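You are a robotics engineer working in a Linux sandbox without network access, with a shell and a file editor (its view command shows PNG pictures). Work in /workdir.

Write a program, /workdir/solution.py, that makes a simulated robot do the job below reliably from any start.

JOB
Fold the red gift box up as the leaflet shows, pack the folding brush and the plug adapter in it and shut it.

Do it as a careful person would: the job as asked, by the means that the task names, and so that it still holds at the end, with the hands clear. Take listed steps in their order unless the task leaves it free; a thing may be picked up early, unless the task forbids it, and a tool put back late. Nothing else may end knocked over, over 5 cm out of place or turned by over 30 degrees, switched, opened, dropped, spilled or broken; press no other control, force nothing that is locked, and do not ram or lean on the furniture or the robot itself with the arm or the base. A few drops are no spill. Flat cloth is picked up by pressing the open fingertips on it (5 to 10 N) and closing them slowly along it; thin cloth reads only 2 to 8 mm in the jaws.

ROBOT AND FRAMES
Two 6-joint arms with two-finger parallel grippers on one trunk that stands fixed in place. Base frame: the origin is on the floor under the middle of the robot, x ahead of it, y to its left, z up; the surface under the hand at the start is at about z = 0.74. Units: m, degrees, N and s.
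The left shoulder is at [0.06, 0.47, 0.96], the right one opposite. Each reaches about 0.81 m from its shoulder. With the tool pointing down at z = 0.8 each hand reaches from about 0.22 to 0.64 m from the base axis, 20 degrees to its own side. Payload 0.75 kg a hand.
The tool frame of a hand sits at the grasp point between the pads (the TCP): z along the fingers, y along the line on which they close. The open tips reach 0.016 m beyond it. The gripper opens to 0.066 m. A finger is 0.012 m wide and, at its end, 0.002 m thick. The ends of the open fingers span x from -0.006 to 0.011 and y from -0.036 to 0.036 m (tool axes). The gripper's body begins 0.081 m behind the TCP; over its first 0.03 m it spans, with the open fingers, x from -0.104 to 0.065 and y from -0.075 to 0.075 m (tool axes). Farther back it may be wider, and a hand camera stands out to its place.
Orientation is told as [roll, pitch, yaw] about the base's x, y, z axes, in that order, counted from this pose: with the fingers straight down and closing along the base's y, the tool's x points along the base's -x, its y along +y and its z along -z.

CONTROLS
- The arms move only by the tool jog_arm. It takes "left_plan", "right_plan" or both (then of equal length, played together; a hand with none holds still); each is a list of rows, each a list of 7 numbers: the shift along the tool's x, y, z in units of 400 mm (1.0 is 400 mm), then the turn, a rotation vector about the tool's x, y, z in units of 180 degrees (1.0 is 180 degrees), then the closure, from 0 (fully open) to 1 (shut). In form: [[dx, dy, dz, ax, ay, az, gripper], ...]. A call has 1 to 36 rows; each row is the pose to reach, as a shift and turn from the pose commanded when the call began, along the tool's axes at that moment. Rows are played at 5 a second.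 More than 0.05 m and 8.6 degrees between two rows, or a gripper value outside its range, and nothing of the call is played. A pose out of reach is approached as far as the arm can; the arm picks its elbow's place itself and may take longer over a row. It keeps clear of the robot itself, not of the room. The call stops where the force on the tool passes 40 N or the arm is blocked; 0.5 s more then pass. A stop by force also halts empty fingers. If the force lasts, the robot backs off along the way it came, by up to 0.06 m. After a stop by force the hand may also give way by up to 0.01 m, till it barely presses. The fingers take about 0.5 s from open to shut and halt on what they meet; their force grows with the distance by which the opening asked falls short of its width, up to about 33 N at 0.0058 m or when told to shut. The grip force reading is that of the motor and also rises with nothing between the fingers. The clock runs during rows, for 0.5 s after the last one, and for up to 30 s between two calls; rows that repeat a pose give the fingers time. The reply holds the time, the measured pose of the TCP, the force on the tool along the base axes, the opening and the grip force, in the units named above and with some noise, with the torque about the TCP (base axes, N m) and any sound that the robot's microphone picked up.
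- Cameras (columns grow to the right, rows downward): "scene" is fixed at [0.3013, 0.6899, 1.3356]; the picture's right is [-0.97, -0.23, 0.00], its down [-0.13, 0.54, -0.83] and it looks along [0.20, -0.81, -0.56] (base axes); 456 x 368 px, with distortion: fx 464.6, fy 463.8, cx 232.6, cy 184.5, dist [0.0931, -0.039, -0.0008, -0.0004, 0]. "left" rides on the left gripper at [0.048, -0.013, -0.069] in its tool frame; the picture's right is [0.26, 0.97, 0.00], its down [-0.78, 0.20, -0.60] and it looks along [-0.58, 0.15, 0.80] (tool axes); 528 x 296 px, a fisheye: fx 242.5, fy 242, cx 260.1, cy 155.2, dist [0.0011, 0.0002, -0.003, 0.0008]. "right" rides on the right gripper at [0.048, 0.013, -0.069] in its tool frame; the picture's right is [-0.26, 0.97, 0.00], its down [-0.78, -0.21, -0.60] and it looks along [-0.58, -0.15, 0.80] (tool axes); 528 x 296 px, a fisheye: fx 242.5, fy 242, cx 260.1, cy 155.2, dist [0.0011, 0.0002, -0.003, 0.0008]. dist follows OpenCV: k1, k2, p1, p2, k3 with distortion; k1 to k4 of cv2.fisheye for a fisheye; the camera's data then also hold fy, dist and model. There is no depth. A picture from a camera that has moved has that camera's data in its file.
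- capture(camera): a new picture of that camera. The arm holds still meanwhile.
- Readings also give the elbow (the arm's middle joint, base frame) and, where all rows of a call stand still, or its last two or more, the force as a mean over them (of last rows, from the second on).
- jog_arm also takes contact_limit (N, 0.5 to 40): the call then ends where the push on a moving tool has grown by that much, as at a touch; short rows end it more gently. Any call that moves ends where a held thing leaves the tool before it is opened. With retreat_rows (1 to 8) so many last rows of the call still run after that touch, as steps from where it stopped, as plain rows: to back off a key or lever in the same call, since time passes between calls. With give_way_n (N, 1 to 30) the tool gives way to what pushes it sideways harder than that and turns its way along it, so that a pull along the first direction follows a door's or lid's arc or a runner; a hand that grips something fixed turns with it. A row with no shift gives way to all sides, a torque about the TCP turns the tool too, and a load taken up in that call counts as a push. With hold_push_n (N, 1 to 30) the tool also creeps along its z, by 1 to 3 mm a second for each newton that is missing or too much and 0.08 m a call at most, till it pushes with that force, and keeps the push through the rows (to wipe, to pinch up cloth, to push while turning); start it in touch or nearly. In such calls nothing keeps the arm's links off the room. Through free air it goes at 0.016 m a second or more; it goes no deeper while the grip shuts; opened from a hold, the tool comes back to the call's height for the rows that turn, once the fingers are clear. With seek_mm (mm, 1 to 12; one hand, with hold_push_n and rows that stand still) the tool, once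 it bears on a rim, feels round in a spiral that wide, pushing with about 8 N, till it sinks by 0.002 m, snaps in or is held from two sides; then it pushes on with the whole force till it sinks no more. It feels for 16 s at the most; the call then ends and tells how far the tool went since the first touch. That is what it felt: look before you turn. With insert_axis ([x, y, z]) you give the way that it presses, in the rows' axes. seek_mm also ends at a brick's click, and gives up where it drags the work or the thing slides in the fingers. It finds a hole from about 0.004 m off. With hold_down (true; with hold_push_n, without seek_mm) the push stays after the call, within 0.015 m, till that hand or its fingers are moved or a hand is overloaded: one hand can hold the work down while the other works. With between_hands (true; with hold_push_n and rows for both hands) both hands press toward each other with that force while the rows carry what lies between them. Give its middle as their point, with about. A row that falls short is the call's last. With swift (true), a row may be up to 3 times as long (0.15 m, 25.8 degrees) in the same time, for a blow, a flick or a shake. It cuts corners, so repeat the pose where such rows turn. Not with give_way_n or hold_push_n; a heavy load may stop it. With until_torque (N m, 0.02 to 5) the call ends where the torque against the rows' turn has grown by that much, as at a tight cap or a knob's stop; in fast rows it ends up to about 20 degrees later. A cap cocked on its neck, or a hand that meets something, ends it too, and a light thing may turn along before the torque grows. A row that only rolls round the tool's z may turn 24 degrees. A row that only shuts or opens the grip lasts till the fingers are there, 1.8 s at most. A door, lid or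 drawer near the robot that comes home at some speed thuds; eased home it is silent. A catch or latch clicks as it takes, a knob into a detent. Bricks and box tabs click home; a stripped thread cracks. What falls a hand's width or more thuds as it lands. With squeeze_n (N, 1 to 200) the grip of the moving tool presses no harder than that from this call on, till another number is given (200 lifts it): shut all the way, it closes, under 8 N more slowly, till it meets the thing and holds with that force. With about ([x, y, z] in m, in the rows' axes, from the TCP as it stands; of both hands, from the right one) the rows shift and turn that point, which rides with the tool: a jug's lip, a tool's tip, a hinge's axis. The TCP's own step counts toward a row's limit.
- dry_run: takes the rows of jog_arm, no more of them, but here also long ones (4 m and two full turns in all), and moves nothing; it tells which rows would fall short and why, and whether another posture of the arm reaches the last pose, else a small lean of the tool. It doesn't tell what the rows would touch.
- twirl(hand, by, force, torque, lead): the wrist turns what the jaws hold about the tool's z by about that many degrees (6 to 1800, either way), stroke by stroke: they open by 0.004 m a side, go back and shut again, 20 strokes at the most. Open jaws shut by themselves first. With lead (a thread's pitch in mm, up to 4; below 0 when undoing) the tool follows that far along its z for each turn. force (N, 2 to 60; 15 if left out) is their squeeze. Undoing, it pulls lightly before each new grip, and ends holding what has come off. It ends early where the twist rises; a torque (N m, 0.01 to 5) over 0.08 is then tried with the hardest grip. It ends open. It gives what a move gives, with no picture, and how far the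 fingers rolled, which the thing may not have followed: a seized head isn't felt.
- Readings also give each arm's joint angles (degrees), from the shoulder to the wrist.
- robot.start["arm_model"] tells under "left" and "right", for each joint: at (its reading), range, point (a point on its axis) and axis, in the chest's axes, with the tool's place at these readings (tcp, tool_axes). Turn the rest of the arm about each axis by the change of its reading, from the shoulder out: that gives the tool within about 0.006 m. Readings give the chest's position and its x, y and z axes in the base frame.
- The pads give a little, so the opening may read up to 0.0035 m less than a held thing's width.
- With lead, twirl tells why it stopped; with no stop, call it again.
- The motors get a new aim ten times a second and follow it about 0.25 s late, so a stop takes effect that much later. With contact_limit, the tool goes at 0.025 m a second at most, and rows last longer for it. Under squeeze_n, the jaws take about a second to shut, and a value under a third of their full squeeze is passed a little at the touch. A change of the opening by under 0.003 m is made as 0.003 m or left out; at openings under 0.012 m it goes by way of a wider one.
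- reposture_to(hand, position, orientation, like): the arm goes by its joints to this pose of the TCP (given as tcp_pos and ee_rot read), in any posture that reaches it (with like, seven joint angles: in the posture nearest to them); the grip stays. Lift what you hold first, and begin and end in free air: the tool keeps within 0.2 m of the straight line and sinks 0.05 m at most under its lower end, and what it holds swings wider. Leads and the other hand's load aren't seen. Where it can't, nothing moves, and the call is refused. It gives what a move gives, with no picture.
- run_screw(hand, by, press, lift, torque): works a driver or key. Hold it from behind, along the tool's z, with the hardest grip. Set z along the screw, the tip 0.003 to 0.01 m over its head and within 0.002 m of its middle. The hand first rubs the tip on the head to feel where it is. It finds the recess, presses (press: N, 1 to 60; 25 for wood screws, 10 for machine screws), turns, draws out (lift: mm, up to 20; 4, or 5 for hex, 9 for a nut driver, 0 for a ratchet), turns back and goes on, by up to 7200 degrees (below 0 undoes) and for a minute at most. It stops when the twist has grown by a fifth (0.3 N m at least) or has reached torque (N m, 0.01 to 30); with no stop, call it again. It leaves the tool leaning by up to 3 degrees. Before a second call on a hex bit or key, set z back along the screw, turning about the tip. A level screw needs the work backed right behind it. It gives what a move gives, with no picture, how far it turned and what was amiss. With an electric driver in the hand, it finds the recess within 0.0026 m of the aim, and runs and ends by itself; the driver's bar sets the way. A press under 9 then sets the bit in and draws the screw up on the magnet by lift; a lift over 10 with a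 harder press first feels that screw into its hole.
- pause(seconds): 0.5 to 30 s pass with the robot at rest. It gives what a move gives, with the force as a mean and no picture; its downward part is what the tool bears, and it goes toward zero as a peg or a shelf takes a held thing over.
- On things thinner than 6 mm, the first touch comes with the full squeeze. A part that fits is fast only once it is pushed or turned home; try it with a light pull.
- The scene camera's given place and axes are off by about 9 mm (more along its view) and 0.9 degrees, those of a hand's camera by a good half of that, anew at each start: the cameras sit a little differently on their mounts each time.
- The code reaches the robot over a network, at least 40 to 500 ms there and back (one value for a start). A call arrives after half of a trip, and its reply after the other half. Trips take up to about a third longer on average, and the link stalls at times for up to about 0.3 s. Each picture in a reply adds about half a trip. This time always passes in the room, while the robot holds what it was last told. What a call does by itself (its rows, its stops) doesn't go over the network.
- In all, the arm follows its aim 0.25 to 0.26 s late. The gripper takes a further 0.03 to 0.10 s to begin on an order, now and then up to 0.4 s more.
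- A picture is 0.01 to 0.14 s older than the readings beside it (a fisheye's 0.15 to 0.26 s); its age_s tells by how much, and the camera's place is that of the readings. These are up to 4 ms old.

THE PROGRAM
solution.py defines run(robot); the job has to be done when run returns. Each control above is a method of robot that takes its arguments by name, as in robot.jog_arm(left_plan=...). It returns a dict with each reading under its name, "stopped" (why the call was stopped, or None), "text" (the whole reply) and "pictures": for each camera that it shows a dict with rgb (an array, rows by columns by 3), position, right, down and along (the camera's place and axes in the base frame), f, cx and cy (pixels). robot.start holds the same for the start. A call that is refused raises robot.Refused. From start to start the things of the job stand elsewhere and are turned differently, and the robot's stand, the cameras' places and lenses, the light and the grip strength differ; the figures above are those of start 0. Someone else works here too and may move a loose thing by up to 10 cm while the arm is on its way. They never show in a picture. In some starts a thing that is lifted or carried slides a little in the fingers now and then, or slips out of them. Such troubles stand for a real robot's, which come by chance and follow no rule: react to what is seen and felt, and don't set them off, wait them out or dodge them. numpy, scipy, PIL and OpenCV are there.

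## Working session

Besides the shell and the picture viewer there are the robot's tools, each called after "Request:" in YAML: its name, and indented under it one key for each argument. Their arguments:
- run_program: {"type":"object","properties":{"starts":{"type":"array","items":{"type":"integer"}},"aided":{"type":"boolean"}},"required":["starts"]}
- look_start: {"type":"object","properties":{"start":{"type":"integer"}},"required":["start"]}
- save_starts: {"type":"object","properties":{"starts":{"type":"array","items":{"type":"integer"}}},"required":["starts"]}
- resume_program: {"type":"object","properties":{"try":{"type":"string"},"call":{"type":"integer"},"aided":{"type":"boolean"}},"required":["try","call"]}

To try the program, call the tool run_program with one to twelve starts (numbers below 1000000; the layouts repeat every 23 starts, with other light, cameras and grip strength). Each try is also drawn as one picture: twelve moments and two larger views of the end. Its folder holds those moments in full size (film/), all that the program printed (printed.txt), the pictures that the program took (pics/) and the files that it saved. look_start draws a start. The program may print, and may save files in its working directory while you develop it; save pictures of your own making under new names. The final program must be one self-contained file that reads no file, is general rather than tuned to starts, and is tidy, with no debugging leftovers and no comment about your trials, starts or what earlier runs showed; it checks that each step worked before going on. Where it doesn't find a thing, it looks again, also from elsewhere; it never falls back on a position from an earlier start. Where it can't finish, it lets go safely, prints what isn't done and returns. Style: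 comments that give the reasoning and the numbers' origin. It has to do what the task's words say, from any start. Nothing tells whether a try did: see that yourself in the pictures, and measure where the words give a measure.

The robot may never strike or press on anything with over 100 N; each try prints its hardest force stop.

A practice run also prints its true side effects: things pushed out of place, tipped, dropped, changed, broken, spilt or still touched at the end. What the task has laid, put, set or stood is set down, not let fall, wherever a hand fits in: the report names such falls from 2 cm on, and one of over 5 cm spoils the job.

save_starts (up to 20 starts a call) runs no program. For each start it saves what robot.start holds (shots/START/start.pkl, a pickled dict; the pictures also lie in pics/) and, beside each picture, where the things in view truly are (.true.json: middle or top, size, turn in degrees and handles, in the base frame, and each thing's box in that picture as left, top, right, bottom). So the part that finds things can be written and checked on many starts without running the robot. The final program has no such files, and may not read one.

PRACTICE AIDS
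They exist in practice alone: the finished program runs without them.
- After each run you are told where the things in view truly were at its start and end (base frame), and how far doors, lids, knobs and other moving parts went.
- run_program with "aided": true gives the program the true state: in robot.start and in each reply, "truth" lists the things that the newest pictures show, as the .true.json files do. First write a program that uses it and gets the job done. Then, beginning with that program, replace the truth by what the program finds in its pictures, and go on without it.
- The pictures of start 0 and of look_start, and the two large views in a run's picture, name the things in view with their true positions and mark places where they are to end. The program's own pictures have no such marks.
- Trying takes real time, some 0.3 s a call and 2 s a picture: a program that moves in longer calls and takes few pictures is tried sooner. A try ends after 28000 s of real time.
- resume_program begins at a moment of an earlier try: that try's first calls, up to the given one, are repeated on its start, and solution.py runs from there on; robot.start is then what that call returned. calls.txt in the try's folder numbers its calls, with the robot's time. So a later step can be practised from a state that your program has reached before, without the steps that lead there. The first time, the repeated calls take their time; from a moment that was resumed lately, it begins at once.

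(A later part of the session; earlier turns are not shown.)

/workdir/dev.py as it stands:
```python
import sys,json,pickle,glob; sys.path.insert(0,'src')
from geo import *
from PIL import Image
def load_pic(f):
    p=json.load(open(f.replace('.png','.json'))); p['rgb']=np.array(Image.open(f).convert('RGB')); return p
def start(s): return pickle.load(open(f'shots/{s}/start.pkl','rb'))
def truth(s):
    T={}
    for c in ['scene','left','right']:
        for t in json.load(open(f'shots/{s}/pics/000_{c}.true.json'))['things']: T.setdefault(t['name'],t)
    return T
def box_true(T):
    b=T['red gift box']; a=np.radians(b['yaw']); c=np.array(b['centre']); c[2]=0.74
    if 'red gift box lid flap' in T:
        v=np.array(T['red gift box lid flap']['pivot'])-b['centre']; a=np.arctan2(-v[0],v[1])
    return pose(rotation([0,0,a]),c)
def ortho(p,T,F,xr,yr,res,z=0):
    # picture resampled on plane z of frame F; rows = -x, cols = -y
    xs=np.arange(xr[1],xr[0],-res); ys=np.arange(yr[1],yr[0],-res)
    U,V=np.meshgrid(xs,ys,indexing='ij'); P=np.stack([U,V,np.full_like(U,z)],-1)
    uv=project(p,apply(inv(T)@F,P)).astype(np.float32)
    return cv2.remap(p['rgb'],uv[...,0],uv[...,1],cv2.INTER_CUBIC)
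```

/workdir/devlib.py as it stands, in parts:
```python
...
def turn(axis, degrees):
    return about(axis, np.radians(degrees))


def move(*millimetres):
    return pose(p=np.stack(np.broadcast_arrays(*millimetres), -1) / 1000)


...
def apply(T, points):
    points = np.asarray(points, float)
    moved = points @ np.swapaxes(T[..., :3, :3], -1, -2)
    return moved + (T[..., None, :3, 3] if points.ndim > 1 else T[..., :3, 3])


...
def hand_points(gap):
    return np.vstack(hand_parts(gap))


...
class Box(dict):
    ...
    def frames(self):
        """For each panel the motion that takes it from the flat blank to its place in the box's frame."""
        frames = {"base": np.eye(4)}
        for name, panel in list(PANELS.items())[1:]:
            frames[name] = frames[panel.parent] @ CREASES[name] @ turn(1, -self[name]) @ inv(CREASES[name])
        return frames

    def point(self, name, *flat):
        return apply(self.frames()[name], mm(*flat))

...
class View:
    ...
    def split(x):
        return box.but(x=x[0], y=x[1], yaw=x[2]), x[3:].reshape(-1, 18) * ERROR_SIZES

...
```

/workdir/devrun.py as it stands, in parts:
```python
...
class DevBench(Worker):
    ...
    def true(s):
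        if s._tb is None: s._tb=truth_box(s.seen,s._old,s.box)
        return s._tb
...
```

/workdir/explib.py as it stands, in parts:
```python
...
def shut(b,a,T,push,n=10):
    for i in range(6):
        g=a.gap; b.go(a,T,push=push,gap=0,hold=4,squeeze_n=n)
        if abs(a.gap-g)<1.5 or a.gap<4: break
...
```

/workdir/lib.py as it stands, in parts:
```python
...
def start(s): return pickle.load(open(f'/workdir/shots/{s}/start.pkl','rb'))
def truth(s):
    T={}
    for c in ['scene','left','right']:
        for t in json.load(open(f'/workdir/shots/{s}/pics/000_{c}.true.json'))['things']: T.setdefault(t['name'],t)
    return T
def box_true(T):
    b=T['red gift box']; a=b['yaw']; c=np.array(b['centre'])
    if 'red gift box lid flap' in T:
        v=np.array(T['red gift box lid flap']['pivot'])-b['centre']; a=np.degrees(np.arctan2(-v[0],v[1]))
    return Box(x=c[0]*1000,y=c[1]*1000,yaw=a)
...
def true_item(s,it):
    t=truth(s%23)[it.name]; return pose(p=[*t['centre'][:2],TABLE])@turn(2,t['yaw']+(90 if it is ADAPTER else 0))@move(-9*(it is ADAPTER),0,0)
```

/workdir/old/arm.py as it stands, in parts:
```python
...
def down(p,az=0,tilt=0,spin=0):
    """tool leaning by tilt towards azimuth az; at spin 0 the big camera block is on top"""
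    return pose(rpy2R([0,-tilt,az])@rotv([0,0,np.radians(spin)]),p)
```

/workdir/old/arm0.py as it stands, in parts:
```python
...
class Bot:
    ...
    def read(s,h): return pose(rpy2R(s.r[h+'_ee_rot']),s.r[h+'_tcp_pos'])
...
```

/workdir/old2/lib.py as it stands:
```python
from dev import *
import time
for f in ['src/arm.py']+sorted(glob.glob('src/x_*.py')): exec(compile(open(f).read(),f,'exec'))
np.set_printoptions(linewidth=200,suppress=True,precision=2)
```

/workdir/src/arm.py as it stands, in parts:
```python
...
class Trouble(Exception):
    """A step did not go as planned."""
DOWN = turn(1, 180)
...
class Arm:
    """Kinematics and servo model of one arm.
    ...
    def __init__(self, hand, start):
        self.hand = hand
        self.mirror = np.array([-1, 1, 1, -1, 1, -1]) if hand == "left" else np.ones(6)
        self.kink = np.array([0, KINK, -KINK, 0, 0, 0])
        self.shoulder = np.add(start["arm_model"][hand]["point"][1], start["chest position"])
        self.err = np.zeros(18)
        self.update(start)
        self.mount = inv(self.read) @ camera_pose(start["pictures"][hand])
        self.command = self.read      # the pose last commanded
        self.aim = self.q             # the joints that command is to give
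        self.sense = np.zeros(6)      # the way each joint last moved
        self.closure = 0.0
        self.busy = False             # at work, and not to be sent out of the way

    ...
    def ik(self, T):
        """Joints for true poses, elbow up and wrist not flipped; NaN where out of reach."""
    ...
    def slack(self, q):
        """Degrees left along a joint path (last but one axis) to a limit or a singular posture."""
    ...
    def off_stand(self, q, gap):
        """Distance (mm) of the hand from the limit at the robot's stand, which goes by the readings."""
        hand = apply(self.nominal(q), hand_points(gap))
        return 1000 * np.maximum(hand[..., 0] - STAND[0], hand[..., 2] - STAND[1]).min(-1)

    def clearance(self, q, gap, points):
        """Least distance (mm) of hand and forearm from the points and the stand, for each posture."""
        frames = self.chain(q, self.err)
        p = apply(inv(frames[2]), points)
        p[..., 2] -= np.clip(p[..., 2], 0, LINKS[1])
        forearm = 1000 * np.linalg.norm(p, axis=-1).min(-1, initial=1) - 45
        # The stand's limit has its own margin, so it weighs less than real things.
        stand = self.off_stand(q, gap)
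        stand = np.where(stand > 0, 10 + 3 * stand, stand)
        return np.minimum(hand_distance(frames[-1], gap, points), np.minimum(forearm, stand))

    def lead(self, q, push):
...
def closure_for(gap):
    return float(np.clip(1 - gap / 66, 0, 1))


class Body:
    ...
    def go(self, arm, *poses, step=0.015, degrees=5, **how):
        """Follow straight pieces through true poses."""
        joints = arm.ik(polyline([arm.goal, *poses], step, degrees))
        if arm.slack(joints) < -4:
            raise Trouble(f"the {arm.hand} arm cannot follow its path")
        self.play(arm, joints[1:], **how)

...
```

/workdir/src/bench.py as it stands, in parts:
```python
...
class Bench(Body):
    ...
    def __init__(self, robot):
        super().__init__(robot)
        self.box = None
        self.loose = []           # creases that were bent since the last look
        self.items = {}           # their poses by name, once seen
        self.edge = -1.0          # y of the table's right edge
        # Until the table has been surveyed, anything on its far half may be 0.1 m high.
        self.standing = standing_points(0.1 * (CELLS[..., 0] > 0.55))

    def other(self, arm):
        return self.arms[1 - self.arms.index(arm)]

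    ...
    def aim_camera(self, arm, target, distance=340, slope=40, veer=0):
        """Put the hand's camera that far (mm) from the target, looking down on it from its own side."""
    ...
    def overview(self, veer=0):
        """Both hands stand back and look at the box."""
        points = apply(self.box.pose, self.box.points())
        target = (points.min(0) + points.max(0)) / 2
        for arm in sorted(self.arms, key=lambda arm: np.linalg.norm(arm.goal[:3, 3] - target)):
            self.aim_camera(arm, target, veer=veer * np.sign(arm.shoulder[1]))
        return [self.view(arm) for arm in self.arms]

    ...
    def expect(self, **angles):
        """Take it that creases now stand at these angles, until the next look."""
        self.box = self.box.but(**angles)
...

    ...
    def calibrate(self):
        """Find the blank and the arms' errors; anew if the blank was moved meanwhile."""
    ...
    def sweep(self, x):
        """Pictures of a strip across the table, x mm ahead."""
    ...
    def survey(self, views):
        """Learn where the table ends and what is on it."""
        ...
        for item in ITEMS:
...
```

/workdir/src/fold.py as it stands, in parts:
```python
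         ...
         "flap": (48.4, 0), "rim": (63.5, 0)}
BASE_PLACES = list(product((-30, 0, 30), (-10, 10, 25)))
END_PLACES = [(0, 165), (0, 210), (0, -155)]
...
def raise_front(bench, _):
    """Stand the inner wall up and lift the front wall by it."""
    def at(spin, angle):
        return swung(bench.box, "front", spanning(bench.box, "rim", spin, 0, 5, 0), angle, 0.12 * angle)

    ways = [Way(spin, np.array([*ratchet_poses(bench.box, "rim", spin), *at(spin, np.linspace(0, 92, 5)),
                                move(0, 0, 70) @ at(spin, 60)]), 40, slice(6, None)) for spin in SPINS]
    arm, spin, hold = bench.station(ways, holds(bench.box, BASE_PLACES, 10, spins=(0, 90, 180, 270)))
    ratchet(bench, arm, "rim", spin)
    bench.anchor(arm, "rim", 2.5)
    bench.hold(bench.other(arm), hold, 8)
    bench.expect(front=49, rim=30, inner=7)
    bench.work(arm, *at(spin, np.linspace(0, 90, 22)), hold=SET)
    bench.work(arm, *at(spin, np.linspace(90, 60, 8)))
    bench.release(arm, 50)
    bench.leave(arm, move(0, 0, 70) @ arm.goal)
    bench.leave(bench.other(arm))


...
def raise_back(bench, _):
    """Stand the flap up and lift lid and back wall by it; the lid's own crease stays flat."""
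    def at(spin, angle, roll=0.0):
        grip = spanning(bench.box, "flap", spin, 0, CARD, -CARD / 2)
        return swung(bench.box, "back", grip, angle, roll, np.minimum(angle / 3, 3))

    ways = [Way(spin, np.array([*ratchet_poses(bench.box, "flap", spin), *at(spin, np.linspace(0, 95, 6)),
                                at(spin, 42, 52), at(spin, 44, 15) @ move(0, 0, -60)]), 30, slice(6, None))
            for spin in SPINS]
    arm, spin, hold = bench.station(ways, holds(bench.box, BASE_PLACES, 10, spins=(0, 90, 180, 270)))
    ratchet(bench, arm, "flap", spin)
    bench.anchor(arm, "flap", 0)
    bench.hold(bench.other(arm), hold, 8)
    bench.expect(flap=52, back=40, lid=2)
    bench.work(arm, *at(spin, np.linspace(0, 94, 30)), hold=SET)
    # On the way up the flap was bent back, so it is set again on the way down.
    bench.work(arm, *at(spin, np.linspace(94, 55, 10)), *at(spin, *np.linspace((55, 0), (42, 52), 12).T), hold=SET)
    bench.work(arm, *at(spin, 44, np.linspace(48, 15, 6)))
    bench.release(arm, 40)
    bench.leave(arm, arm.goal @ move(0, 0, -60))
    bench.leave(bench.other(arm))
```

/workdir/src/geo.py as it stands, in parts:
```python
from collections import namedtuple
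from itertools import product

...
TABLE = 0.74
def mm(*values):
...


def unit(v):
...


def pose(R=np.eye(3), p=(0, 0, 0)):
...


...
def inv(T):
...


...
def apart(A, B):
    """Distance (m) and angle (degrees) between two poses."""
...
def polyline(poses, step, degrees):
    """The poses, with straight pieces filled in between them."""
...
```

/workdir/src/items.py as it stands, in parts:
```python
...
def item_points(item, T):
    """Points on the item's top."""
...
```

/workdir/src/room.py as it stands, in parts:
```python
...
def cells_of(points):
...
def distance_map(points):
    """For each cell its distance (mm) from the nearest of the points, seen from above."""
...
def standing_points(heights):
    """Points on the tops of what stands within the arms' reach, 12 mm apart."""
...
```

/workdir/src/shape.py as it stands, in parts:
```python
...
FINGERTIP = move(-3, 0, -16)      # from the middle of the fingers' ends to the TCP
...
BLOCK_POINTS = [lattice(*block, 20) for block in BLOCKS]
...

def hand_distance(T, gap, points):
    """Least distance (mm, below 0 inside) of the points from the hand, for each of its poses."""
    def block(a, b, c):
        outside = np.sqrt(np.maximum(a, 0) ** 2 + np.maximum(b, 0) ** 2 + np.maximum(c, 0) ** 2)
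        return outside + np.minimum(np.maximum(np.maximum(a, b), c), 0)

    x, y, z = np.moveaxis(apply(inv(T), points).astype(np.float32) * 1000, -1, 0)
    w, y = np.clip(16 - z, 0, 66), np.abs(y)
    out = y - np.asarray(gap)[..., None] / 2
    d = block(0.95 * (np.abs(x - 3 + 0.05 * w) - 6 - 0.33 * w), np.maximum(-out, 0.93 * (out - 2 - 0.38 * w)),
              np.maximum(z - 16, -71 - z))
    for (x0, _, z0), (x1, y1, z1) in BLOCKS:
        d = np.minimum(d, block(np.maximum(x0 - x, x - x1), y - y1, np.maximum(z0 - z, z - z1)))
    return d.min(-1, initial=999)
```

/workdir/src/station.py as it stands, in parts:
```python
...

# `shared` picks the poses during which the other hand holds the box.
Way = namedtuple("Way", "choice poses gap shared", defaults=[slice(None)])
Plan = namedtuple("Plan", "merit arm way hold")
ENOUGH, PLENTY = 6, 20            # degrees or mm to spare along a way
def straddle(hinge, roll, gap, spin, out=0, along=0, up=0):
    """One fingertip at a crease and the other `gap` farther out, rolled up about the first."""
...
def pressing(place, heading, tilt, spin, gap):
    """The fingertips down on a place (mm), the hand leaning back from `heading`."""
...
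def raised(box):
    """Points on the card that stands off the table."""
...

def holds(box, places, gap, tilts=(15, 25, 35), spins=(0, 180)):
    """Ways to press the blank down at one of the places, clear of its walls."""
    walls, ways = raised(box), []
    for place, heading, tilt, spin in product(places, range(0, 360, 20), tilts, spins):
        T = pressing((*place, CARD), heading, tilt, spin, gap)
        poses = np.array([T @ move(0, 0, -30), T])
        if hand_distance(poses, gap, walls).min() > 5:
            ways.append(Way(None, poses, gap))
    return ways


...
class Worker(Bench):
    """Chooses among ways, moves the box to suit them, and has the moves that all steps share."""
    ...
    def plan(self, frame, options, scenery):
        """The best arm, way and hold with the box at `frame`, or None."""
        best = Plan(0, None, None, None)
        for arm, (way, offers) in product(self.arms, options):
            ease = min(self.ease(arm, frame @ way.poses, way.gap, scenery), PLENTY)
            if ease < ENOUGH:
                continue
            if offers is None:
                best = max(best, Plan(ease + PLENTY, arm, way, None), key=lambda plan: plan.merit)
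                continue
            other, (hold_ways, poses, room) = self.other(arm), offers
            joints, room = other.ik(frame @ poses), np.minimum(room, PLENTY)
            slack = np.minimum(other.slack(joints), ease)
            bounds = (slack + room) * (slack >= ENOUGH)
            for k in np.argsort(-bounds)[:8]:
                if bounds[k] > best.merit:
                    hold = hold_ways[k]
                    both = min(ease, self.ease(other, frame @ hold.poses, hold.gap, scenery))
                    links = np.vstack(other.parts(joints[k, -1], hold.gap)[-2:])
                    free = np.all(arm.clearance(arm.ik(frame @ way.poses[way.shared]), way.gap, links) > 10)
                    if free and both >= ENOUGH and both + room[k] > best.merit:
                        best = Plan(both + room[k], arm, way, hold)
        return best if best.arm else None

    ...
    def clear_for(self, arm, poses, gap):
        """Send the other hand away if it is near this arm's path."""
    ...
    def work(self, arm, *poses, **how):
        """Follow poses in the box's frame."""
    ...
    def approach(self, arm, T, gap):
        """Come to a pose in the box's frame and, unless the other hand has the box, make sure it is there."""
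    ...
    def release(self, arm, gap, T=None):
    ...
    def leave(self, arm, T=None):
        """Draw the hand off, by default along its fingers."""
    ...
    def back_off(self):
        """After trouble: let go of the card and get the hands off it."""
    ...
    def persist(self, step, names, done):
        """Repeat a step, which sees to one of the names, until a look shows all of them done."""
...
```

```bash
cd /workdir; cat > t.py <<'E'
from lib import *
def grasp(lean, roll, spin, skew=0):
    up = 4 + 6*np.abs(np.sin(np.radians(lean))) + 28*np.abs(np.sin(np.radians(roll)))
    return turn(2,skew)@move(-5*np.tan(np.radians(lean)),0,up) @ turn(1,lean) @ turn(0,roll) @ turn(2,spin) @ DOWN @ FINGERTIP
C=np.array(list(product(range(-55,56,5),(-12,-6,0,6,12),(0,180),(-30,-20,-10,0,10,20,30))))
G=grasp(*C.T); low=apply(G,np.vstack(BLOCK_POINTS))[...,2].min(1)>.008
for s in range(23):
    S=start(s); arms=[Arm(h,S) for h in('left','right')]; out='%2d'%s
    for it in ITEMS:
        F=true_item(s,it); sl=np.array([a.slack(a.ik(np.stack([F@G,move(0,0,40)@F@G],1))) for a in arms]); ok=(sl.max(0)>6)&low
        cost=np.abs(C[:,0])+2*np.abs(C[:,1])+2*np.abs(C[:,3])+1000*~ok; k=cost.argmin()
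        out+=' | (%.0f %.0f) d=%.0f %s'%(*F[:2,3]*1000,min(np.linalg.norm((F[:3,3]-a.shoulder)[:2]) for a in arms)*1000,(C[k][[0,1,3]],'LR'[sl[:,k].argmax()]) if ok.any() else 'NONE')
    print(out.replace('array',''))
E
python3 t.py
```

```text
 0 | (499 -231) d=500 (([0, 0, 0]), 'R') | (602 66) d=676 (([25,  0,  0]), 'L')
 1 | (649 153) d=669 (([-35, -12, -10]), 'L') | (572 -182) d=588 (([0, 0, 0]), 'R')
 2 | (561 -267) d=541 (([0, 0, 0]), 'R') | (568 -27) d=674 (([25,  0,  0]), 'R')
 3 | (586 -161) d=610 (([10,  0,  0]), 'R') | (621 116) d=663 (([35,  0,  0]), 'L')
 4 | (570 -73) d=646 (([-15, -12,   0]), 'R') | (501 196) d=519 (([0, 0, 0]), 'L')
 5 | (587 -170) d=607 (([-5,  0,  0]), 'R') | (682 152) d=699 (([ 40,  12, -30]), 'L')
 6 | (615 -136) d=648 (([-30,   0,   0]), 'R') | (651 102) d=696 (([35,  0,  0]), 'L')
 7 | (583 -66) d=661 (([25,  0,  0]), 'R') | (476 -124) d=541 (([0, 0, 0]), 'R')
 8 | (583 -208) d=585 (([0, 0, 0]), 'R') | (575 -19) d=685 (([-30,   0,   0]), 'R')
 9 | (559 -154) d=590 (([0, 0, 0]), 'R') | (612 48) d=695 (([-35, -12, -20]), 'L')
10 | (603 -226) d=595 (([0, 6, 0]), 'R') | (582 61) d=663 (([25,  0,  0]), 'L')
11 | (590 -218) d=587 (([0, 0, 0]), 'R') | (585 53) d=671 (([-25,   0,   0]), 'L')
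12 | (513 -100) d=585 (([0, 0, 0]), 'R') | (555 18) d=670 (([-25,   0,   0]), 'L')
13 | (592 -70) d=666 (([35,  0,  0]), 'R') | (607 -176) d=621 (([10,  6,  0]), 'R')
14 | (656 -227) d=643 (([ 10, -12,  10]), 'R') | (579 -13) d=691 (([40,  0,  0]), 'R')
15 | (619 -46) d=702 (([-35,  12,   0]), 'R') | (601 94) d=659 (([20,  0,  0]), 'L')
16 | (549 -183) d=567 (([0, 0, 0]), 'R') | (603 85) d=666 (([-20, -12,   0]), 'L')
17 | (611 -145) d=640 (([-20,   0,   0]), 'R') | (616 161) d=636 (([  0, -12,   0]), 'L')
18 | (563 -77) d=638 (([-5, 12,  0]), 'R') | (553 26) d=664 (([-35,   0,   0]), 'R')
19 | (695 -229) d=679 (([35, 12,  0]), 'R') | (594 51) d=679 (([-25, -12,   0]), 'L')
20 | (559 -89) d=628 (([-10,   0,   0]), 'R') | (588 161) d=612 (([-10,   0,   0]), 'L')
21 | (541 -224) d=540 (([0, 0, 0]), 'R') | (576 -116) d=626 (([10,  0,  0]), 'R')
22 | (613 -164) d=632 (([ 0, 12,  0]), 'R') | (660 152) d=679 (([ 40, -12,  20]), 'L')
```

```bash
cd /workdir; python3 - <<'E'
s=open('src/shape.py').read()
i=s.index('def hand_distance')
s=s[:i]+'''def block(a, b, c):
    """Distance from a block, given how far a point lies outside of it along each axis."""
    outside = np.sqrt(np.maximum(a, 0) ** 2 + np.maximum(b, 0) ** 2 + np.maximum(c, 0) ** 2)
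    return outside + np.minimum(np.maximum(np.maximum(a, b), c), 0)


def hand_distance(T, gap, points):
    """Least distance (mm, below 0 inside) of the points from the hand, for each of its poses."""
'''+s[s.index('    x, y, z = np.moveaxis(apply(inv(T), points)'):]
open('src/shape.py','w').write(s)
s=open('src/arm.py').read()
s=s.replace('''        self.busy = False ''','''        self.load = None              # the held item's middle in the tool frame, and its half sizes (mm)
        self.busy = False ''')
s=s.replace('''        return np.minimum(hand_distance(frames[-1], gap, points), np.minimum(forearm, stand))
''','''        distances = [hand_distance(frames[-1], gap, points), forearm, stand]
        if self.load:
            outside = 1000 * np.abs(apply(inv(frames[-1] @ self.load[0]), points)) - self.load[1]
            distances.append(block(*np.moveaxis(outside, -1, 0)).min(-1))
        return np.min(distances, 0)
''').replace("of hand and forearm from","of hand, load and forearm from")
open('src/arm.py','w').write(s)
s=open('src/station.py').read()
s=s.replace('''# `shared` picks the poses during which the other hand holds the box.
Way = namedtuple("Way", "choice poses gap shared", defaults=[slice(None)])''','''# `shared` picks the poses during which the other hand holds the box; `suits` may rule out arms and places.
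Way = namedtuple("Way", "choice poses gap shared suits", defaults=[slice(None), lambda arm, frame: True])''')
s=s.replace('''            if ease < ENOUGH:
                continue''','''            if ease < ENOUGH or not way.suits(arm, frame):
                continue''')
open('src/station.py','w').write(s)
s=open('src/bench.py').read()
s=s.replace('''        self.items = {}           # their poses by name, once seen
''','''        self.items = {}           # poses by name of those seen on the table
        self.packed = {}          # the same, in the box's frame, of those that lie well in it
''')
open('src/bench.py','w').write(s)
E
cat > src/pack.py <<'E'


# ----------------------------------------------------------------- packing

# Places (mm) in the box, side by side and clear of where the wings and the flap come down.
SLOTS = {ADAPTER.name: [(-33, -20), (33, -20)], BRUSH.name: [(-18, 30), (0, 30), (18, 30)]}
INSIDE = mm(-79, -47), mm(79, 58)


def grasp(lean, roll, spin, skew=0):
    """The hand across an item, in its frame, with the lowest fingertip corner 4 mm over the table."""
    up = 4 + 6 * np.abs(np.sin(np.radians(lean))) + 28 * np.abs(np.sin(np.radians(roll)))
    return (turn(2, skew) @ move(-5 * np.tan(np.radians(lean)), 0, up) @ turn(1, lean) @ turn(0, roll)
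            @ turn(2, spin) @ DOWN @ FINGERTIP)


def grasp_table(*ranges):
    """Grasps from the most upright and square on."""
    lean, roll, spin, skew = np.array(list(product(*ranges))).T
    G = grasp(lean, roll, spin, skew)[np.argsort(np.abs(lean) + 2 * np.abs(roll) + 2 * np.abs(skew), kind="stable")]
    return G[apply(G, np.vstack(BLOCK_POINTS))[..., 2].min(1) > 0.008]


# The first fit between the box's walls; the others reach farther and do for sliding an item nearer.
NEAT_GRASPS = grasp_table(range(-30, 31, 5), (-6, 0, 6), (0, 180), (0,))
FAR_GRASPS = grasp_table(range(-50, 51, 5), (-12, -6, 0, 6, 12), (0, 180), range(-30, 31, 10))


def down_onto(T):
    return np.stack([move(0, 0, 45) @ T, T], -3)


def reachable(arm, T, grasps, things, spare=ENOUGH):
    """Those of the grasps that the arm can make on an item at T."""
    joints = arm.ik(down_onto(T @ grasps))
    for k in np.flatnonzero(arm.slack(joints) > spare):
        if arm.clearance(joints[k], 66, things).min() > 3:
            yield grasps[k]


def surroundings(bench, item):
    others = [item_points(other, bench.items[other.name]) for other in ITEMS
              if other is not item and other.name in bench.items]
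    return np.vstack([bench.standing] + others)


def near(T, distance):
    return np.linalg.norm(CELLS - T[:3, 3], axis=-1) < distance


def locate(bench, item):
    """Find an item: from close by where it last was, then all over the table. Note whether it is packed."""
    last, found, views = bench.items.get(item.name), False, []
    if last is not None:
        for arm in sorted(bench.arms, key=lambda arm: np.linalg.norm(last[:3, 3] - arm.shoulder)):
            bench.aim_camera(arm, last[:3, 3], distance=250, slope=22)
            views.append(bench.view(arm))
            if found := bench.note_item(item, views, near(last, 0.15)):
                break
    if not (found or any(bench.note_item(item, bench.sweep(x)) for x in (580, 430, 290, 650))):
        raise Trouble(f"the {item.name} was not found")
    T = inv(bench.box.pose) @ bench.items[item.name]
    points = item_points(item, T)[:, :2]
    if np.all(np.abs(T[:2, 3]) < mm(88, 62)):
        bench.items[item.name] = move(0, 0, CARD) @ bench.items[item.name]
        if np.all((points > INSIDE[0]) & (points < INSIDE[1])):
            bench.packed[item.name] = T
            del bench.items[item.name]


def take(bench, arm, item, G):
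    """Grip an item, after a last look from just above it."""
    T = bench.items[item.name]
    bench.clear_for(arm, down_onto(T @ G), 66)
    bench.reach(arm, down_onto(T @ G)[0], 66)
    arm.busy = True
    seen, score = find_item(item, [bench.view(arm)], near(T, 0.13))
    if score > 0.38:
        seen[2, 3] = T[2, 3]
        seen = min(seen, seen @ turn(2, 180), key=lambda S: apart(S, T)[1])
        if apart(seen, T)[0] > 0.014 or apart(seen, T)[1] > 15:
            raise Trouble(f"the {item.name} is not where it was")
        T = seen
    bench.go(arm, *down_onto(T @ G), hold=1)
    if not -5 < bench.grip(arm, arm.goal, 25) - item.size[1] < 22:
        raise Trouble(f"the {item.name} was missed")
    arm.load = inv(G) @ move(0, 0, item.size[2] / 2), np.array([item.reach, item.size[1] / 2, item.size[2] / 2])
    return bench.items.pop(item.name)


def carry(bench, arm, item, G, origin, goal, move_there, gap):
    """Bring the held item to `goal` and let go; if the way fails with it still in the hand, put it back."""
    try:
        move_there()
    except Trouble:
        goal = arm.now @ inv(G)
        goal[2, 3] = TABLE
        if arm.gap > item.size[1] - 6:
            goal = origin
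            bench.reach(arm, down_onto(goal @ G)[0])
            bench.go(arm, goal @ G, hold=1)
        raise
    finally:
        bench.items[item.name], arm.load = goal, None
    bench.release(arm, gap)


def fetch(bench, item):
    """Slide an item that lies too far or too awkwardly to where it can be taken neatly."""
    T = bench.items[item.name]
    things = np.vstack([surroundings(bench, item), apply(bench.box.pose, bench.box.points())])
    distance = distance_map(things[things[:, 2] < TABLE + 0.07])

    def margin(T):
        points = item_points(item, T)
        return min(distance[cells_of(points)].min(), 1000 * (points[..., 1].min() - bench.edge) - 20)

    holds = [(arm, G) for arm in bench.arms for G in islice(reachable(arm, T, FAR_GRASPS, things, 3), 12)]
    moves = sorted(product(range(30, 200, 20), range(0, 360, 20), range(-80, 81, 20)), key=lambda m: m[0] + abs(m[2]))
    for far, heading, turned in moves:
        goal = pose(p=turn(2, heading)[:3, 0] * far / 1000) @ T @ turn(2, turned)
        if margin(goal) < 25 or not any(next(reachable(arm, goal, NEAT_GRASPS[:22], things, 14), None) is not None
                                        for arm in bench.arms):
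            continue
        path = polyline([T, goal], 0.012, 4)
        if margin(path) < min(margin(T), 10) - 2:
            continue
        for arm, G in holds:
            q = arm.ik(np.array([*path, move(0, 0, 45) @ goal]) @ G)
            if arm.slack(q) > 3 and arm.clearance(q, 66, things).min() > 3:
                bench.clear_for(arm, path @ G, 66)
                take(bench, arm, item, G)
                carry(bench, arm, item, G, T, goal,
                      lambda: bench.go(arm, *move(0, 0, 3) @ path[1:] @ G, goal @ G, hold=1), 66)
                return bench.leave(arm, down_onto(goal @ G)[0])
    raise Trouble(f"the {item.name} lies where no hand can take it")


def packing_ways(bench, item):
    """Ways to lower the item into one of its slots, with grasps that an arm can make where it lies."""
    T, box, gap = bench.items[item.name], bench.box, item.size[1] + 7
    card, ways = raised(box), []
    inside = np.vstack([card] + [item_points(other, bench.packed[other.name]) for other in ITEMS
                                 if other.name in bench.packed])
    for arm in bench.arms:
        offers = []
        for G in islice(reachable(arm, T, NEAT_GRASPS, surroundings(bench, item)), 14):
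            def suits(by, frame, arm=arm, q=arm.ik(down_onto(T @ G))):
                return by is arm and arm.clearance(q, 66, apply(frame, card)).min() > 3

            for slot, flip in product(SLOTS[item.name], (0, 180)):
                place = move(*slot, CARD) @ turn(2, flip)
                poses = move(0, 0, np.array([80, 40, 0])) @ place @ G
                if hand_distance(poses, gap, inside).min() > 4:
                    offers.append(Way((G, place), poses, gap, suits=suits))
        ways += offers[:20]
    return ways


def pack_item(bench, names):
    item = next(item for item in ITEMS if item.name in names)
    for _ in range(3):
        locate(bench, item)
        if item.name in bench.packed:
            return
        if ways := packing_ways(bench, item):
            break
        fetch(bench, item)
    else:
        raise Trouble(f"the {item.name} could not be brought within reach")
    arm, (G, place), _ = bench.station(ways)
    goal, origin = bench.box.pose @ place, take(bench, arm, item, G)

    def move_there():
        bench.go(arm, move(0, 0, 20) @ arm.goal)
        bench.reach(arm, move(0, 0, 80) @ goal @ G)
        if arm.gap < item.size[1] - 6:
            raise Trouble(f"the {item.name} slipped out")
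        bench.go(arm, goal @ G, hold=1)

    carry(bench, arm, item, G, origin, goal, move_there, item.size[1] + 7)
    bench.leave(arm, move(0, 0, 80) @ arm.goal)
    locate(bench, item)
E
cat > src/shut.py <<'E'


# ---------------------------------------------------------------- shutting

def two_tips(one, other, ahead, spin):
    """The hand with its fingertips at two places, pointing as near to `ahead` as they allow."""
    y = unit(one - other) * spin
    z = unit(ahead - y * (ahead @ y))
    return pose(np.transpose([np.cross(y, z), y, z]), (one + other) / 2) @ FINGERTIP


def steps(keys, count):
    """Rows of numbers, with `count` even steps from each to the next."""
    return np.vstack([np.linspace(a, b, count + 1)[1:] for a, b in zip(keys, keys[1:])])


def on_flap(box, x, reach, off=0):
    """A place on the flap's outer face, `reach` mm from its crease."""
    return box.point("flap", x, PANELS["flap"].distance + reach, -off)


def on_lid(box, x, reach, off=0):
    return box.point("lid", x, PANELS["lid"].distance + reach, -off)


def over_corner(box, spin, back, lid, gap=18):
    """The nearly shut fingers astride the outer corner between lid and flap."""
    slope, flap = back + lid - 90, box["flap"] + 5
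    roll = np.clip(slope + flap / 2, 40, 80)
    reach = min(20 + max(0, flap - 60) / 6, gap * np.sin(np.radians(roll - slope)) / np.sin(np.radians(flap)))
    tip = on_flap(box.but(back=back, lid=lid, flap=flap), 0, reach)
    return straddle(pose(p=tip) @ turn(2, 90), roll - 90, gap, spin)


def crease_lid(bench, _):
    """Bend the lid's crease a little, so that it and not the back wall gives when the lid is shut.

    One hand clamps the front wall. The other stands the back wall up and pushes down on the lid's end.
    """
    keys = [(bench.box["back"] - 10, 0), (65, 0), (88, 0), (89, 18), (89, 32), (78, 42), (68, 50), (45, 22)]

    def path(spin, keys):
        return np.array([over_corner(bench.box, spin, *key) for key in keys])

    # Leaning out by 42 degrees, the clamp stays clear of the flap.
    clamps = [straddle(move(0, -63, 50) @ turn(2, -90), -42, 24, spin, -12) for spin in SPINS]
    arm, spin, hold = bench.station([Way(spin, path(spin, keys), 18) for spin in SPINS],
                                    [Way(None, np.array([T @ move(0, 0, -35), T]), 26) for T in clamps])
    holder = bench.other(arm)
    bench.approach(holder, hold.poses[0], 36)
    bench.work(holder, hold.poses[1])
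    if bench.grip(holder, holder.goal, 8, push=1) < 5:
        raise Trouble("the front wall was missed")
    bench.approach(arm, path(spin, keys)[0], 18)
    bench.expect(back=45, lid=17, flap=bench.box["flap"])
    for k, push in enumerate((0, 0, 1, 3, 3, 3)):
        bench.work(arm, *path(spin, steps(keys[k:k + 2], 6)), push=push, hold=SET * (k == 5))
    bench.work(arm, *path(spin, steps(keys[-2:], 8)))
    bench.leave(arm)
    bench.park(arm)
    bench.release(holder, 44)
    bench.leave(holder)


def at_wing(box, side, back, lid, out, up=0, gap=64):
    """One fingertip on the flap's back, `up` mm off it; the other on a wing's back, `out` mm off upright."""
    box = box.but(back=back, lid=lid)
    upper, across = on_flap(box, side * 47.5, 8, up), (86 + out - 47.5) / 1000
    toward = unit((on_lid(box, 0, 88, -37.5) - upper) * (0, 1, 1))
    lower = upper + side * across * X + toward * np.sqrt((gap / 1000) ** 2 - across ** 2)
    return two_tips(upper, lower, np.array([-0.97 * side, 0.26, -0.8]), -side)


def at_back(box, up=0, gap=60):
    """One fingertip keeps the lid from rising past 62 degrees; the other backs the box against the tucking."""
    upper = on_lid(box.but(back=90, lid=62), -35, 53)
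    behind = 0.068 - upper[1]
    lower = upper + (0, behind, -np.sqrt((gap / 1000) ** 2 - behind ** 2))
    ahead = 0.94 * np.cross(unit(lower - upper), X) + 0.34 * X
    return move(0, up / 2, up) @ two_tips(upper, lower, ahead, -1) @ move(0, 0, -1.5)


def at_flap(box, lid, flap, over, reach, off=0, gap=62):
    """One fingertip on the flap's back and the other `over` mm above the lid."""
    box = box.but(back=90, lid=lid, flap=flap)
    lower, frame = on_flap(box, 20, reach, off), box.frames()["lid"]
    rise = np.clip((apply(inv(frame), lower)[2] * 1000 + over) / gap, -1, 1)
    upper = lower - gap / 1000 * (rise * frame[:3, 2] + np.sqrt(1 - rise ** 2) * frame[:3, 1])
    ahead = 0.88 * np.cross(unit(upper - lower), X) - 0.47 * X
    return move(0, 0, 2.8) @ two_tips(upper, lower, ahead, 1)


# Back wall, lid and the wings' play: the wings are pressed in before they reach the sides,
# and let go once they are between them.
WINGS_IN = [(60, 27, 22), (70, 35, 22), (70, 35, 0), (78, 45, 0), (86, 54, 0), (89, 60, 0), (90, 63, 5), (90, 63, 22)]
# Lid, flap, the upper finger's height and the lower one's place: the flap is bent well
# under, so that its edge passes behind the front wall as the lid comes down.
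FLAP_IN = [(60, 45, 25, 33), (60, 70, 15, 33), (60, 95, 5, 33), (60, 112, 2, 33), (63, 112, 0, 33), (66, 110, 0, 33),
           (71, 104, 0, 28)]


def tuck_lid(bench, _):
    """Both hands bring the lid over with its wings pressed in; then one holds it and one tucks the flap."""
    box = bench.box
    keys = [(box["back"] - 10, box["lid"], 22), (box["back"], box["lid"], 22), *WINGS_IN]

    def cup(side, keys, up=0):
        return np.array([at_wing(box, side, *key, up) for key in keys])

    tucking = [at_flap(box, *FLAP_IN[0], off=4), *(at_flap(box, *key) for key in FLAP_IN)]
    first = Way(None, np.array([*cup(1, keys), *cup(1, keys[-1:], 25), *tucking]), 64, slice(0))
    second = Way(None, np.array([*cup(-1, keys), *cup(-1, keys[-1:], 25), at_back(box, 12), at_back(box)]), 64)
    arm = bench.station([first], [second])[0]
    hands = {1: arm, -1: bench.other(arm)}
    for side, hand in hands.items():
        bench.approach(hand, cup(side, keys)[0], 64)
    bench.expect(back=90, lid=75, flap=100, **dict.fromkeys(WINGS, 90))
    for k in range(len(keys) - 1):
        bench.together([(hand, hand.ik(bench.box.pose @ cup(side, steps(keys[k:k + 2], 7))), None, 0.0)
                        for side, hand in hands.items()], hold=1)
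    tucked = bench.box
    bench.box = tucked.but(lid=63, flap=box["flap"])
    try:
        bench.work(hands[-1], *cup(-1, keys[-1:], 25))
        bench.approach(hands[-1], at_back(box, 12), 60)
        bench.work(hands[-1], at_back(box), step=0.004, hold=1)
        bench.work(arm, *cup(1, keys[-1:], 25))
        bench.approach(arm, tucking[0], 62)
    finally:
        bench.box = tucked
    for start, end in zip(FLAP_IN, FLAP_IN[1:]):
        push = 2 * bench.box.pose[:3, 1] * (end[1] > 80) - 3 * Z * (end[2] < 1)
        bench.work(arm, *(at_flap(box, *key) for key in steps([start, end], 5)), push=push, hold=1)
    bench.go(arm, move(0, 0, 30) @ arm.goal, gap=66)
    bench.leave(arm)
    bench.leave(hands[-1], bench.box.pose @ at_back(box, 40))


def press_lid(bench, _):
    """Push the lid home with shut fingertips near its front edge."""
    def at(heading, lid):
        return pressing(1000 * on_lid(bench.box.but(back=90, lid=lid), 0, 108), heading, 20, 0, 0)

    start = bench.box["lid"] - 14
    arm, heading, _ = bench.station([Way(heading, np.array([at(heading, start), at(heading, 92)]), 0)
                                     for heading in range(0, 360, 30)])
    bench.approach(arm, at(heading, start), 0)
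    bench.expect(lid=90, flap=90)
    bench.work(arm, *(at(heading, lid) for lid in np.linspace(start, 91, 14)), push=3, hold=SET)
    bench.leave(arm)
E
cat > src/main.py <<'E'


# ----------------------------------------------------------------- the job

def stages(bench):
    """The leaflet's steps: what is to be done, by which step, to what, and how it shows to be done."""
    def past(angle):
        return lambda name: bench.box[name] > angle

    return [("raise the sides", raise_side, SIDES, past(35)),
            ("set the sides upright", overbend_side, SIDES, past(78)),
            ("fold the ears in", fold_ear, EARS, past(65)),
            ("raise the front wall", raise_front, ["front"], past(30)),
            ("roll the inner wall over", roll_inner_wall, ["inner"], past(80)),
            ("raise the lid's wings", raise_wing, WINGS, past(50)),
            ("raise the flap and the back wall", raise_back, ["back"], past(25)),
            ("pack the adapter and the brush", pack_item, [item.name for item in ITEMS], bench.packed.__contains__),
            ("crease the lid", crease_lid, ["lid"], past(9)),
            ("tuck the wings and the flap in", tuck_lid, ["lid"], past(66)),
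            ("press the lid flush", press_lid, ["lid"], past(86))]


def run(robot):
    bench = Worker(robot)
    todo = stages(bench)
    try:
        bench.survey(bench.calibrate())
        while todo:
            bench.persist(*todo[0][1:])
            todo.pop(0)
        print("The box is folded, packed and shut.")
    except Trouble as trouble:
        bench.back_off()
        print(f"Giving up: {trouble}. Not done: {'; '.join(stage[0] for stage in todo)}.")
E
sed -i 's/from itertools import product/from itertools import islice, product/' src/geo.py
cat > fake.py <<'E'
# kinematic stand-in: perfect tracking, no physics, no pictures
from lib import *
import traceback
class Rb:
    def __init__(s,st): s.start=st
class FakeBench(Worker):
    def __init__(s,n):
        super().__init__(Rb(start(n))); s.n=n; s.box=box_true(truth(n)); s.items={it.name:true_item(n,it) for it in ITEMS}; s.out=[]; s.rows=0; s.shifts=0
        T=truth(n); px,py=PEGS[n]; s.edge=py-.55
        H=np.zeros(CELLS.shape[:2]); x,y=CELLS[...,0]-px,CELLS[...,1]-py
        H[(x>-.03)&(x<.135)&(y>-.028)&(y<.085)]=.055; H[(x>-.03)&(y>.1)]=.12; s.standing=standing_points(H); s.reply={'text':'click','stopped':None}; s.low=(99,99)
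    def together(s,tracks,hold=0,**o):
        for arm,J,gap,push in tracks:
            if np.isnan(J).any(): raise Trouble('NaN')
            if gap is not None: arm.gap=float(np.ravel(gap)[-1]); arm.closure=closure_for(arm.gap)
            s.low=(min(s.low[0],arm.slack(np.array(J))),min(s.low[1],arm.off_stand(np.array(J),arm.gap).min()))
            arm.q=arm.aim=J[-1]
        s.rows+=len(J)+hold
    def sync(s,arm,q): pass
    def view(s,arm=None): return None
    def look(s): s.overview(); s.loose=[]
    def glance(s,arm): pass
    def anchor(s,*a): pass
    def note_item(s,*a): return True
    def grip(s,arm,T,sq,push=0):
        s.go(arm,T); arm.gap={8:5.5,10:3,25:39,6:9}[sq]; arm.closure=1; return arm.gap
    def shift_box(s,goal,sc):
        super().shift_box(goal,sc); s.shifts+=1; s.out.append('(%.0f,%.0f,%.0f)'%(s.box['x'],s.box['y'],s.box['yaw']))
    def station(s,*a):
        r=super().station(*a); s.out.append(r[0].hand[0].upper()); return r
    def park(s,arm): s.out.append('p'); super().park(arm)
def find_item(*a): return None,0
_f=fetch
def fetch(b,it): b.out.append('fetch'); _f(b,it)
import lib; lib.find_item=find_item; lib.fetch=fetch
def pegs(n):
    T=truth(n)
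    for k,d in(('center button',(.015,-.26)),('air baffle',(-.005,-.34)),('diffuser bowl',(-.1,-.175)),('lamp lens',(.028,-.44))):
        if k in T: return np.add(T[k]['centre'][:2],d)
    P=[t['centre'][:2] for c in('scene','left','right') for t in json.load(open(f'/workdir/shots/{n}/pics/000_{c}.true.json'))['things'] if 'finger' in t['name']]
    return np.min(P,0) if P else (.465,.195)
PEGS={n:pegs(n) for n in range(23)}
if __name__=='__main__':
  for n in map(int,sys.argv[1:]):
    b=FakeBench(n); t=time.time(); b.overview()
    for name,step,names,done in stages(b):
        b.out.append('|'+step.__name__[:1]+step.__name__.split('_')[1][:2])
        try:
            while todo:=[k for k in names if not done(k)]: step(b,todo); b.look()
        except Trouble as e: b.out.append('FAIL %s @%s'%(e,'/'.join(f.name for f in traceback.extract_tb(e.__traceback__)[1:]))); break
        if b.low[0]<1 or b.low[1]<0: b.out.append('LOW%.0f/%.0f'%b.low)
        b.low=(99,99)
    print(n,'%ds'%(time.time()-t),'shifts',b.shifts,'rows',b.rows,''.join(b.out),flush=True)
E
timeout 550 python3 fake.py 8 0
```

```text
Traceback (most recent call last):
  File "/workdir/fake.py", line 49, in <module>
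    while todo:=[k for k in names if not done(k)]: step(b,todo); b.look()
                                                   ~~~~^^^^^^^^
  File "src/fold.py", line 152, in raise_front
    arm, spin, hold = bench.station(ways, holds(bench.box, BASE_PLACES, 10, spins=(0, 90, 180, 270)))
                      ~~~~~~~~~~~~~^^^^^^^^^^^^^^^^^^^^^^^^^^^^^^^^^^^^^^^^^^^^^^^^^^^^^^^^^^^^^^^^^^
  File "/workdir/fake.py", line 30, in station
    r=super().station(*a); s.out.append(r[0].hand[0].upper()); return r
  File "src/station.py", line 179, in station
    self.shift_box(self.better_place(options, scenery), scenery)
                   ~~~~~~~~~~~~~~~~~^^^^^^^^^^^^^^^^^^
  File "src/station.py", line 124, in better_place
    slack = np.max([arm.slack(arm.ik(places[batch, None] @ way.poses))
ValueError: zero-size array to reduction operation maximum which has no identity
```

```bash
cd /workdir; cat > t.py <<'E'
from lib import *
B=Box(x=350,y=0,yaw=0,**{n:89 for n in SIDES+EARS})
def table(box,ways,places=list(product((-40,-20,0,20,40),(-10,10,25,40))),gap=10):
    walls=raised(box)
    for w in ways:
        hand = apply(w.poses[w.shared], hand_points(w.gap)).reshape(-1, 3); out=[]
        for place, heading, tilt, spin in product(places, range(0, 360, 30), (0,15,25,35), (0,90,180,270)):
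            T = pressing((*place, CARD), heading, tilt, spin, gap)
            out.append((min(c:=hand_distance(T,gap,walls),r:=hand_distance(T,gap,hand)),c,r,*place,heading,tilt,spin))
        out.sort(reverse=True); print(w.choice,[sum(o[0]>k for o in out) for k in (0,5,10,15)]); print(np.array(out[:5]).round())
class Stub:
    def station(s,ways,offers=None): table(s.box,ways[:1]); raise Trouble
for f,b in ((raise_front,B),(roll_inner_wall,B.but(front=49,rim=30,inner=7)),(raise_back,B.but(front=90,rim=81,inner=98,left_wing=70,right_wing=70))):
    s=Stub(); s.box=b; print(f.__name__)
    try: f(s,None)
    except Trouble: pass
E
python3 t.py; grep -h "holds" runs/0{34,56}_start8/printed.txt | cut -c1-300
```

```text
raise_front
1 [np.int64(29), np.int64(6), np.int64(0), np.int64(0)]
[[  7.   7.  22.   0.  40. 270.  35. 180.]
 [  7.   7.  12.   0.  40. 270.  15. 180.]
 [  5.   7.   5.   0.  40. 270.  25. 180.]
 [  5.   9.   5.   0.  40. 270.  35. 270.]
 [  5.   9.   5.   0.  40. 270.  35.  90.]]
roll_inner_wall
1 [np.int64(224), np.int64(53), np.int64(2), np.int64(0)]
[[ 10.  10.  15.   0.  25. 300.  15. 180.]
 [ 10.  10.  15.   0.  25. 240.  15. 180.]
 [ 10.  10.  11. -20.  10. 240.  25. 180.]
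 [  9.  10.   9.  20.  10. 300.  25. 180.]
 [  9.   9.  11.   0.  10. 300.  25. 180.]]
raise_back
1 [np.int64(463), np.int64(149), np.int64(51), np.int64(8)]
[[ 21.  21.  21.  20.  10.  90.  15. 180.]
 [ 21.  21.  21.   0.  10.  90.  15. 180.]
 [ 21.  21.  21. -20.  10.  90.  15. 180.]
 [ 20.  20.  21.  40.  10.  90.  15. 180.]
 [ 20.  20.  21. -40.  10.  90.  15. 180.]]
holds [(9, 5, 80, (30, 25), 15, -110, 180), (8, 4, 56, (0, 25), 25, -90, 180), (8, 2, 56, (-30, 10), 25, -90, 180), (8, -7, 56, (30, 25), 25, -70, 180), (7, 1, 56, (30, 10), 25, -90, 180), (7, 7, 56, (0, 10), 25, -90, 180)]
holds [(29, 14, 56, (-30, 10), 25, -130, 180), (28, 13, 56, (0, 25), 25, -90, 180), (28, 13, 56, (30, 10), 25, -70, 180), (28, 13, 56, (30, 25), 25, -70, 180), (28, 13, 56, (0, 10), 25, -90, 180), (27, 12, 52, (-30, 10), 25, -110, 90)]
```

```bash
cd /workdir; python3 - <<'E'
s=open('src/station.py').read()
s=s.replace('''        if hand_distance(poses, gap, walls).min() > 5:
            ways.append(Way(None, poses, gap))''','''        if hand_distance(poses, gap, walls).min() > 4:
            ways.append(Way(None, poses, gap))''')
open('src/station.py','w').write(s)
s=open('src/fold.py').read()
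s=s.replace("(-30, 0, 30), (-10, 10, 25)","(-25, 0, 25), (0, 15, 30, 45)").replace("]), 40, slice(6, None))","]), 5, slice(6, None))").replace("]), 30, slice(6, None))","]), CARD, slice(6, None))")
s=s.replace("holds(bench.box, BASE_PLACES, 10, spins=(0, 90, 180, 270))","holds(bench.box, BASE_PLACES, 10)")
open('src/fold.py','w').write(s)
s=open('src/station.py').read()
s=s.replace("tilts=(15, 25, 35), spins=(0, 180)):","tilts=(12, 22, 32)):").replace("product(places, range(0, 360, 20), tilts, spins)","product(places, range(0, 360, 15), tilts, (0, 180))")
open('src/station.py','w').write(s)
E
(timeout 550 python3 fake.py 8 0 1 & timeout 550 python3 fake.py 10 5 4; wait) 2>&1 | cut -c1-420
```

```text
8 11s shifts 5 rows 1953 |rsiR(400,-170,-0)R|osiRpR|feaRRpR(355,-170,-0)R|rfrRp|rin(355,-130,-0)Rpp|rwiL(325,-270,-20)R|rbap(250,-50,-20)pLFAIL the left arm cannot follow its path @raise_back/work/go
10 11s shifts 5 rows 1988 |rsiR(415,-210,-10)pR|osiRpR|feaRRpRR|rfr(340,-170,-0)Rp|rinRp|rwi(340,-170,10)pL(325,-270,-20)pR|rbap(250,-50,-20)pLFAIL the left arm cannot follow its path @raise_back/work/go
5 6s shifts 2 rows 1326 |rsipLpL|osiLpL|feaLpLR(370,-110,30)R|rfr(385,-110,10)RFAIL the right arm cannot follow its path @raise_front/work/go
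0 8s shifts 3 rows 1353 |rsiR(337,-35,13)p(370,30,40)pL|osiLpL|feaLRpL(310,10,10)pR|rfrRFAIL the right arm cannot follow its path @raise_front/work/go
1 6s shifts 3 rows 1209 |rsiR(385,-50,-30)pR|osiRpR|feapLRR(310,-70,-40)R|rfr(340,-50,-30)RFAIL the right arm cannot follow its path @raise_front/work/go
4 7s shifts 4 rows 1366 |rsi(370,-110,40)R(340,-130,20)R|osiRR|feaRR(385,-130,20)pR(340,-50,20)pL|rfrRFAIL the right arm cannot follow its path @raise_front/work/go
```

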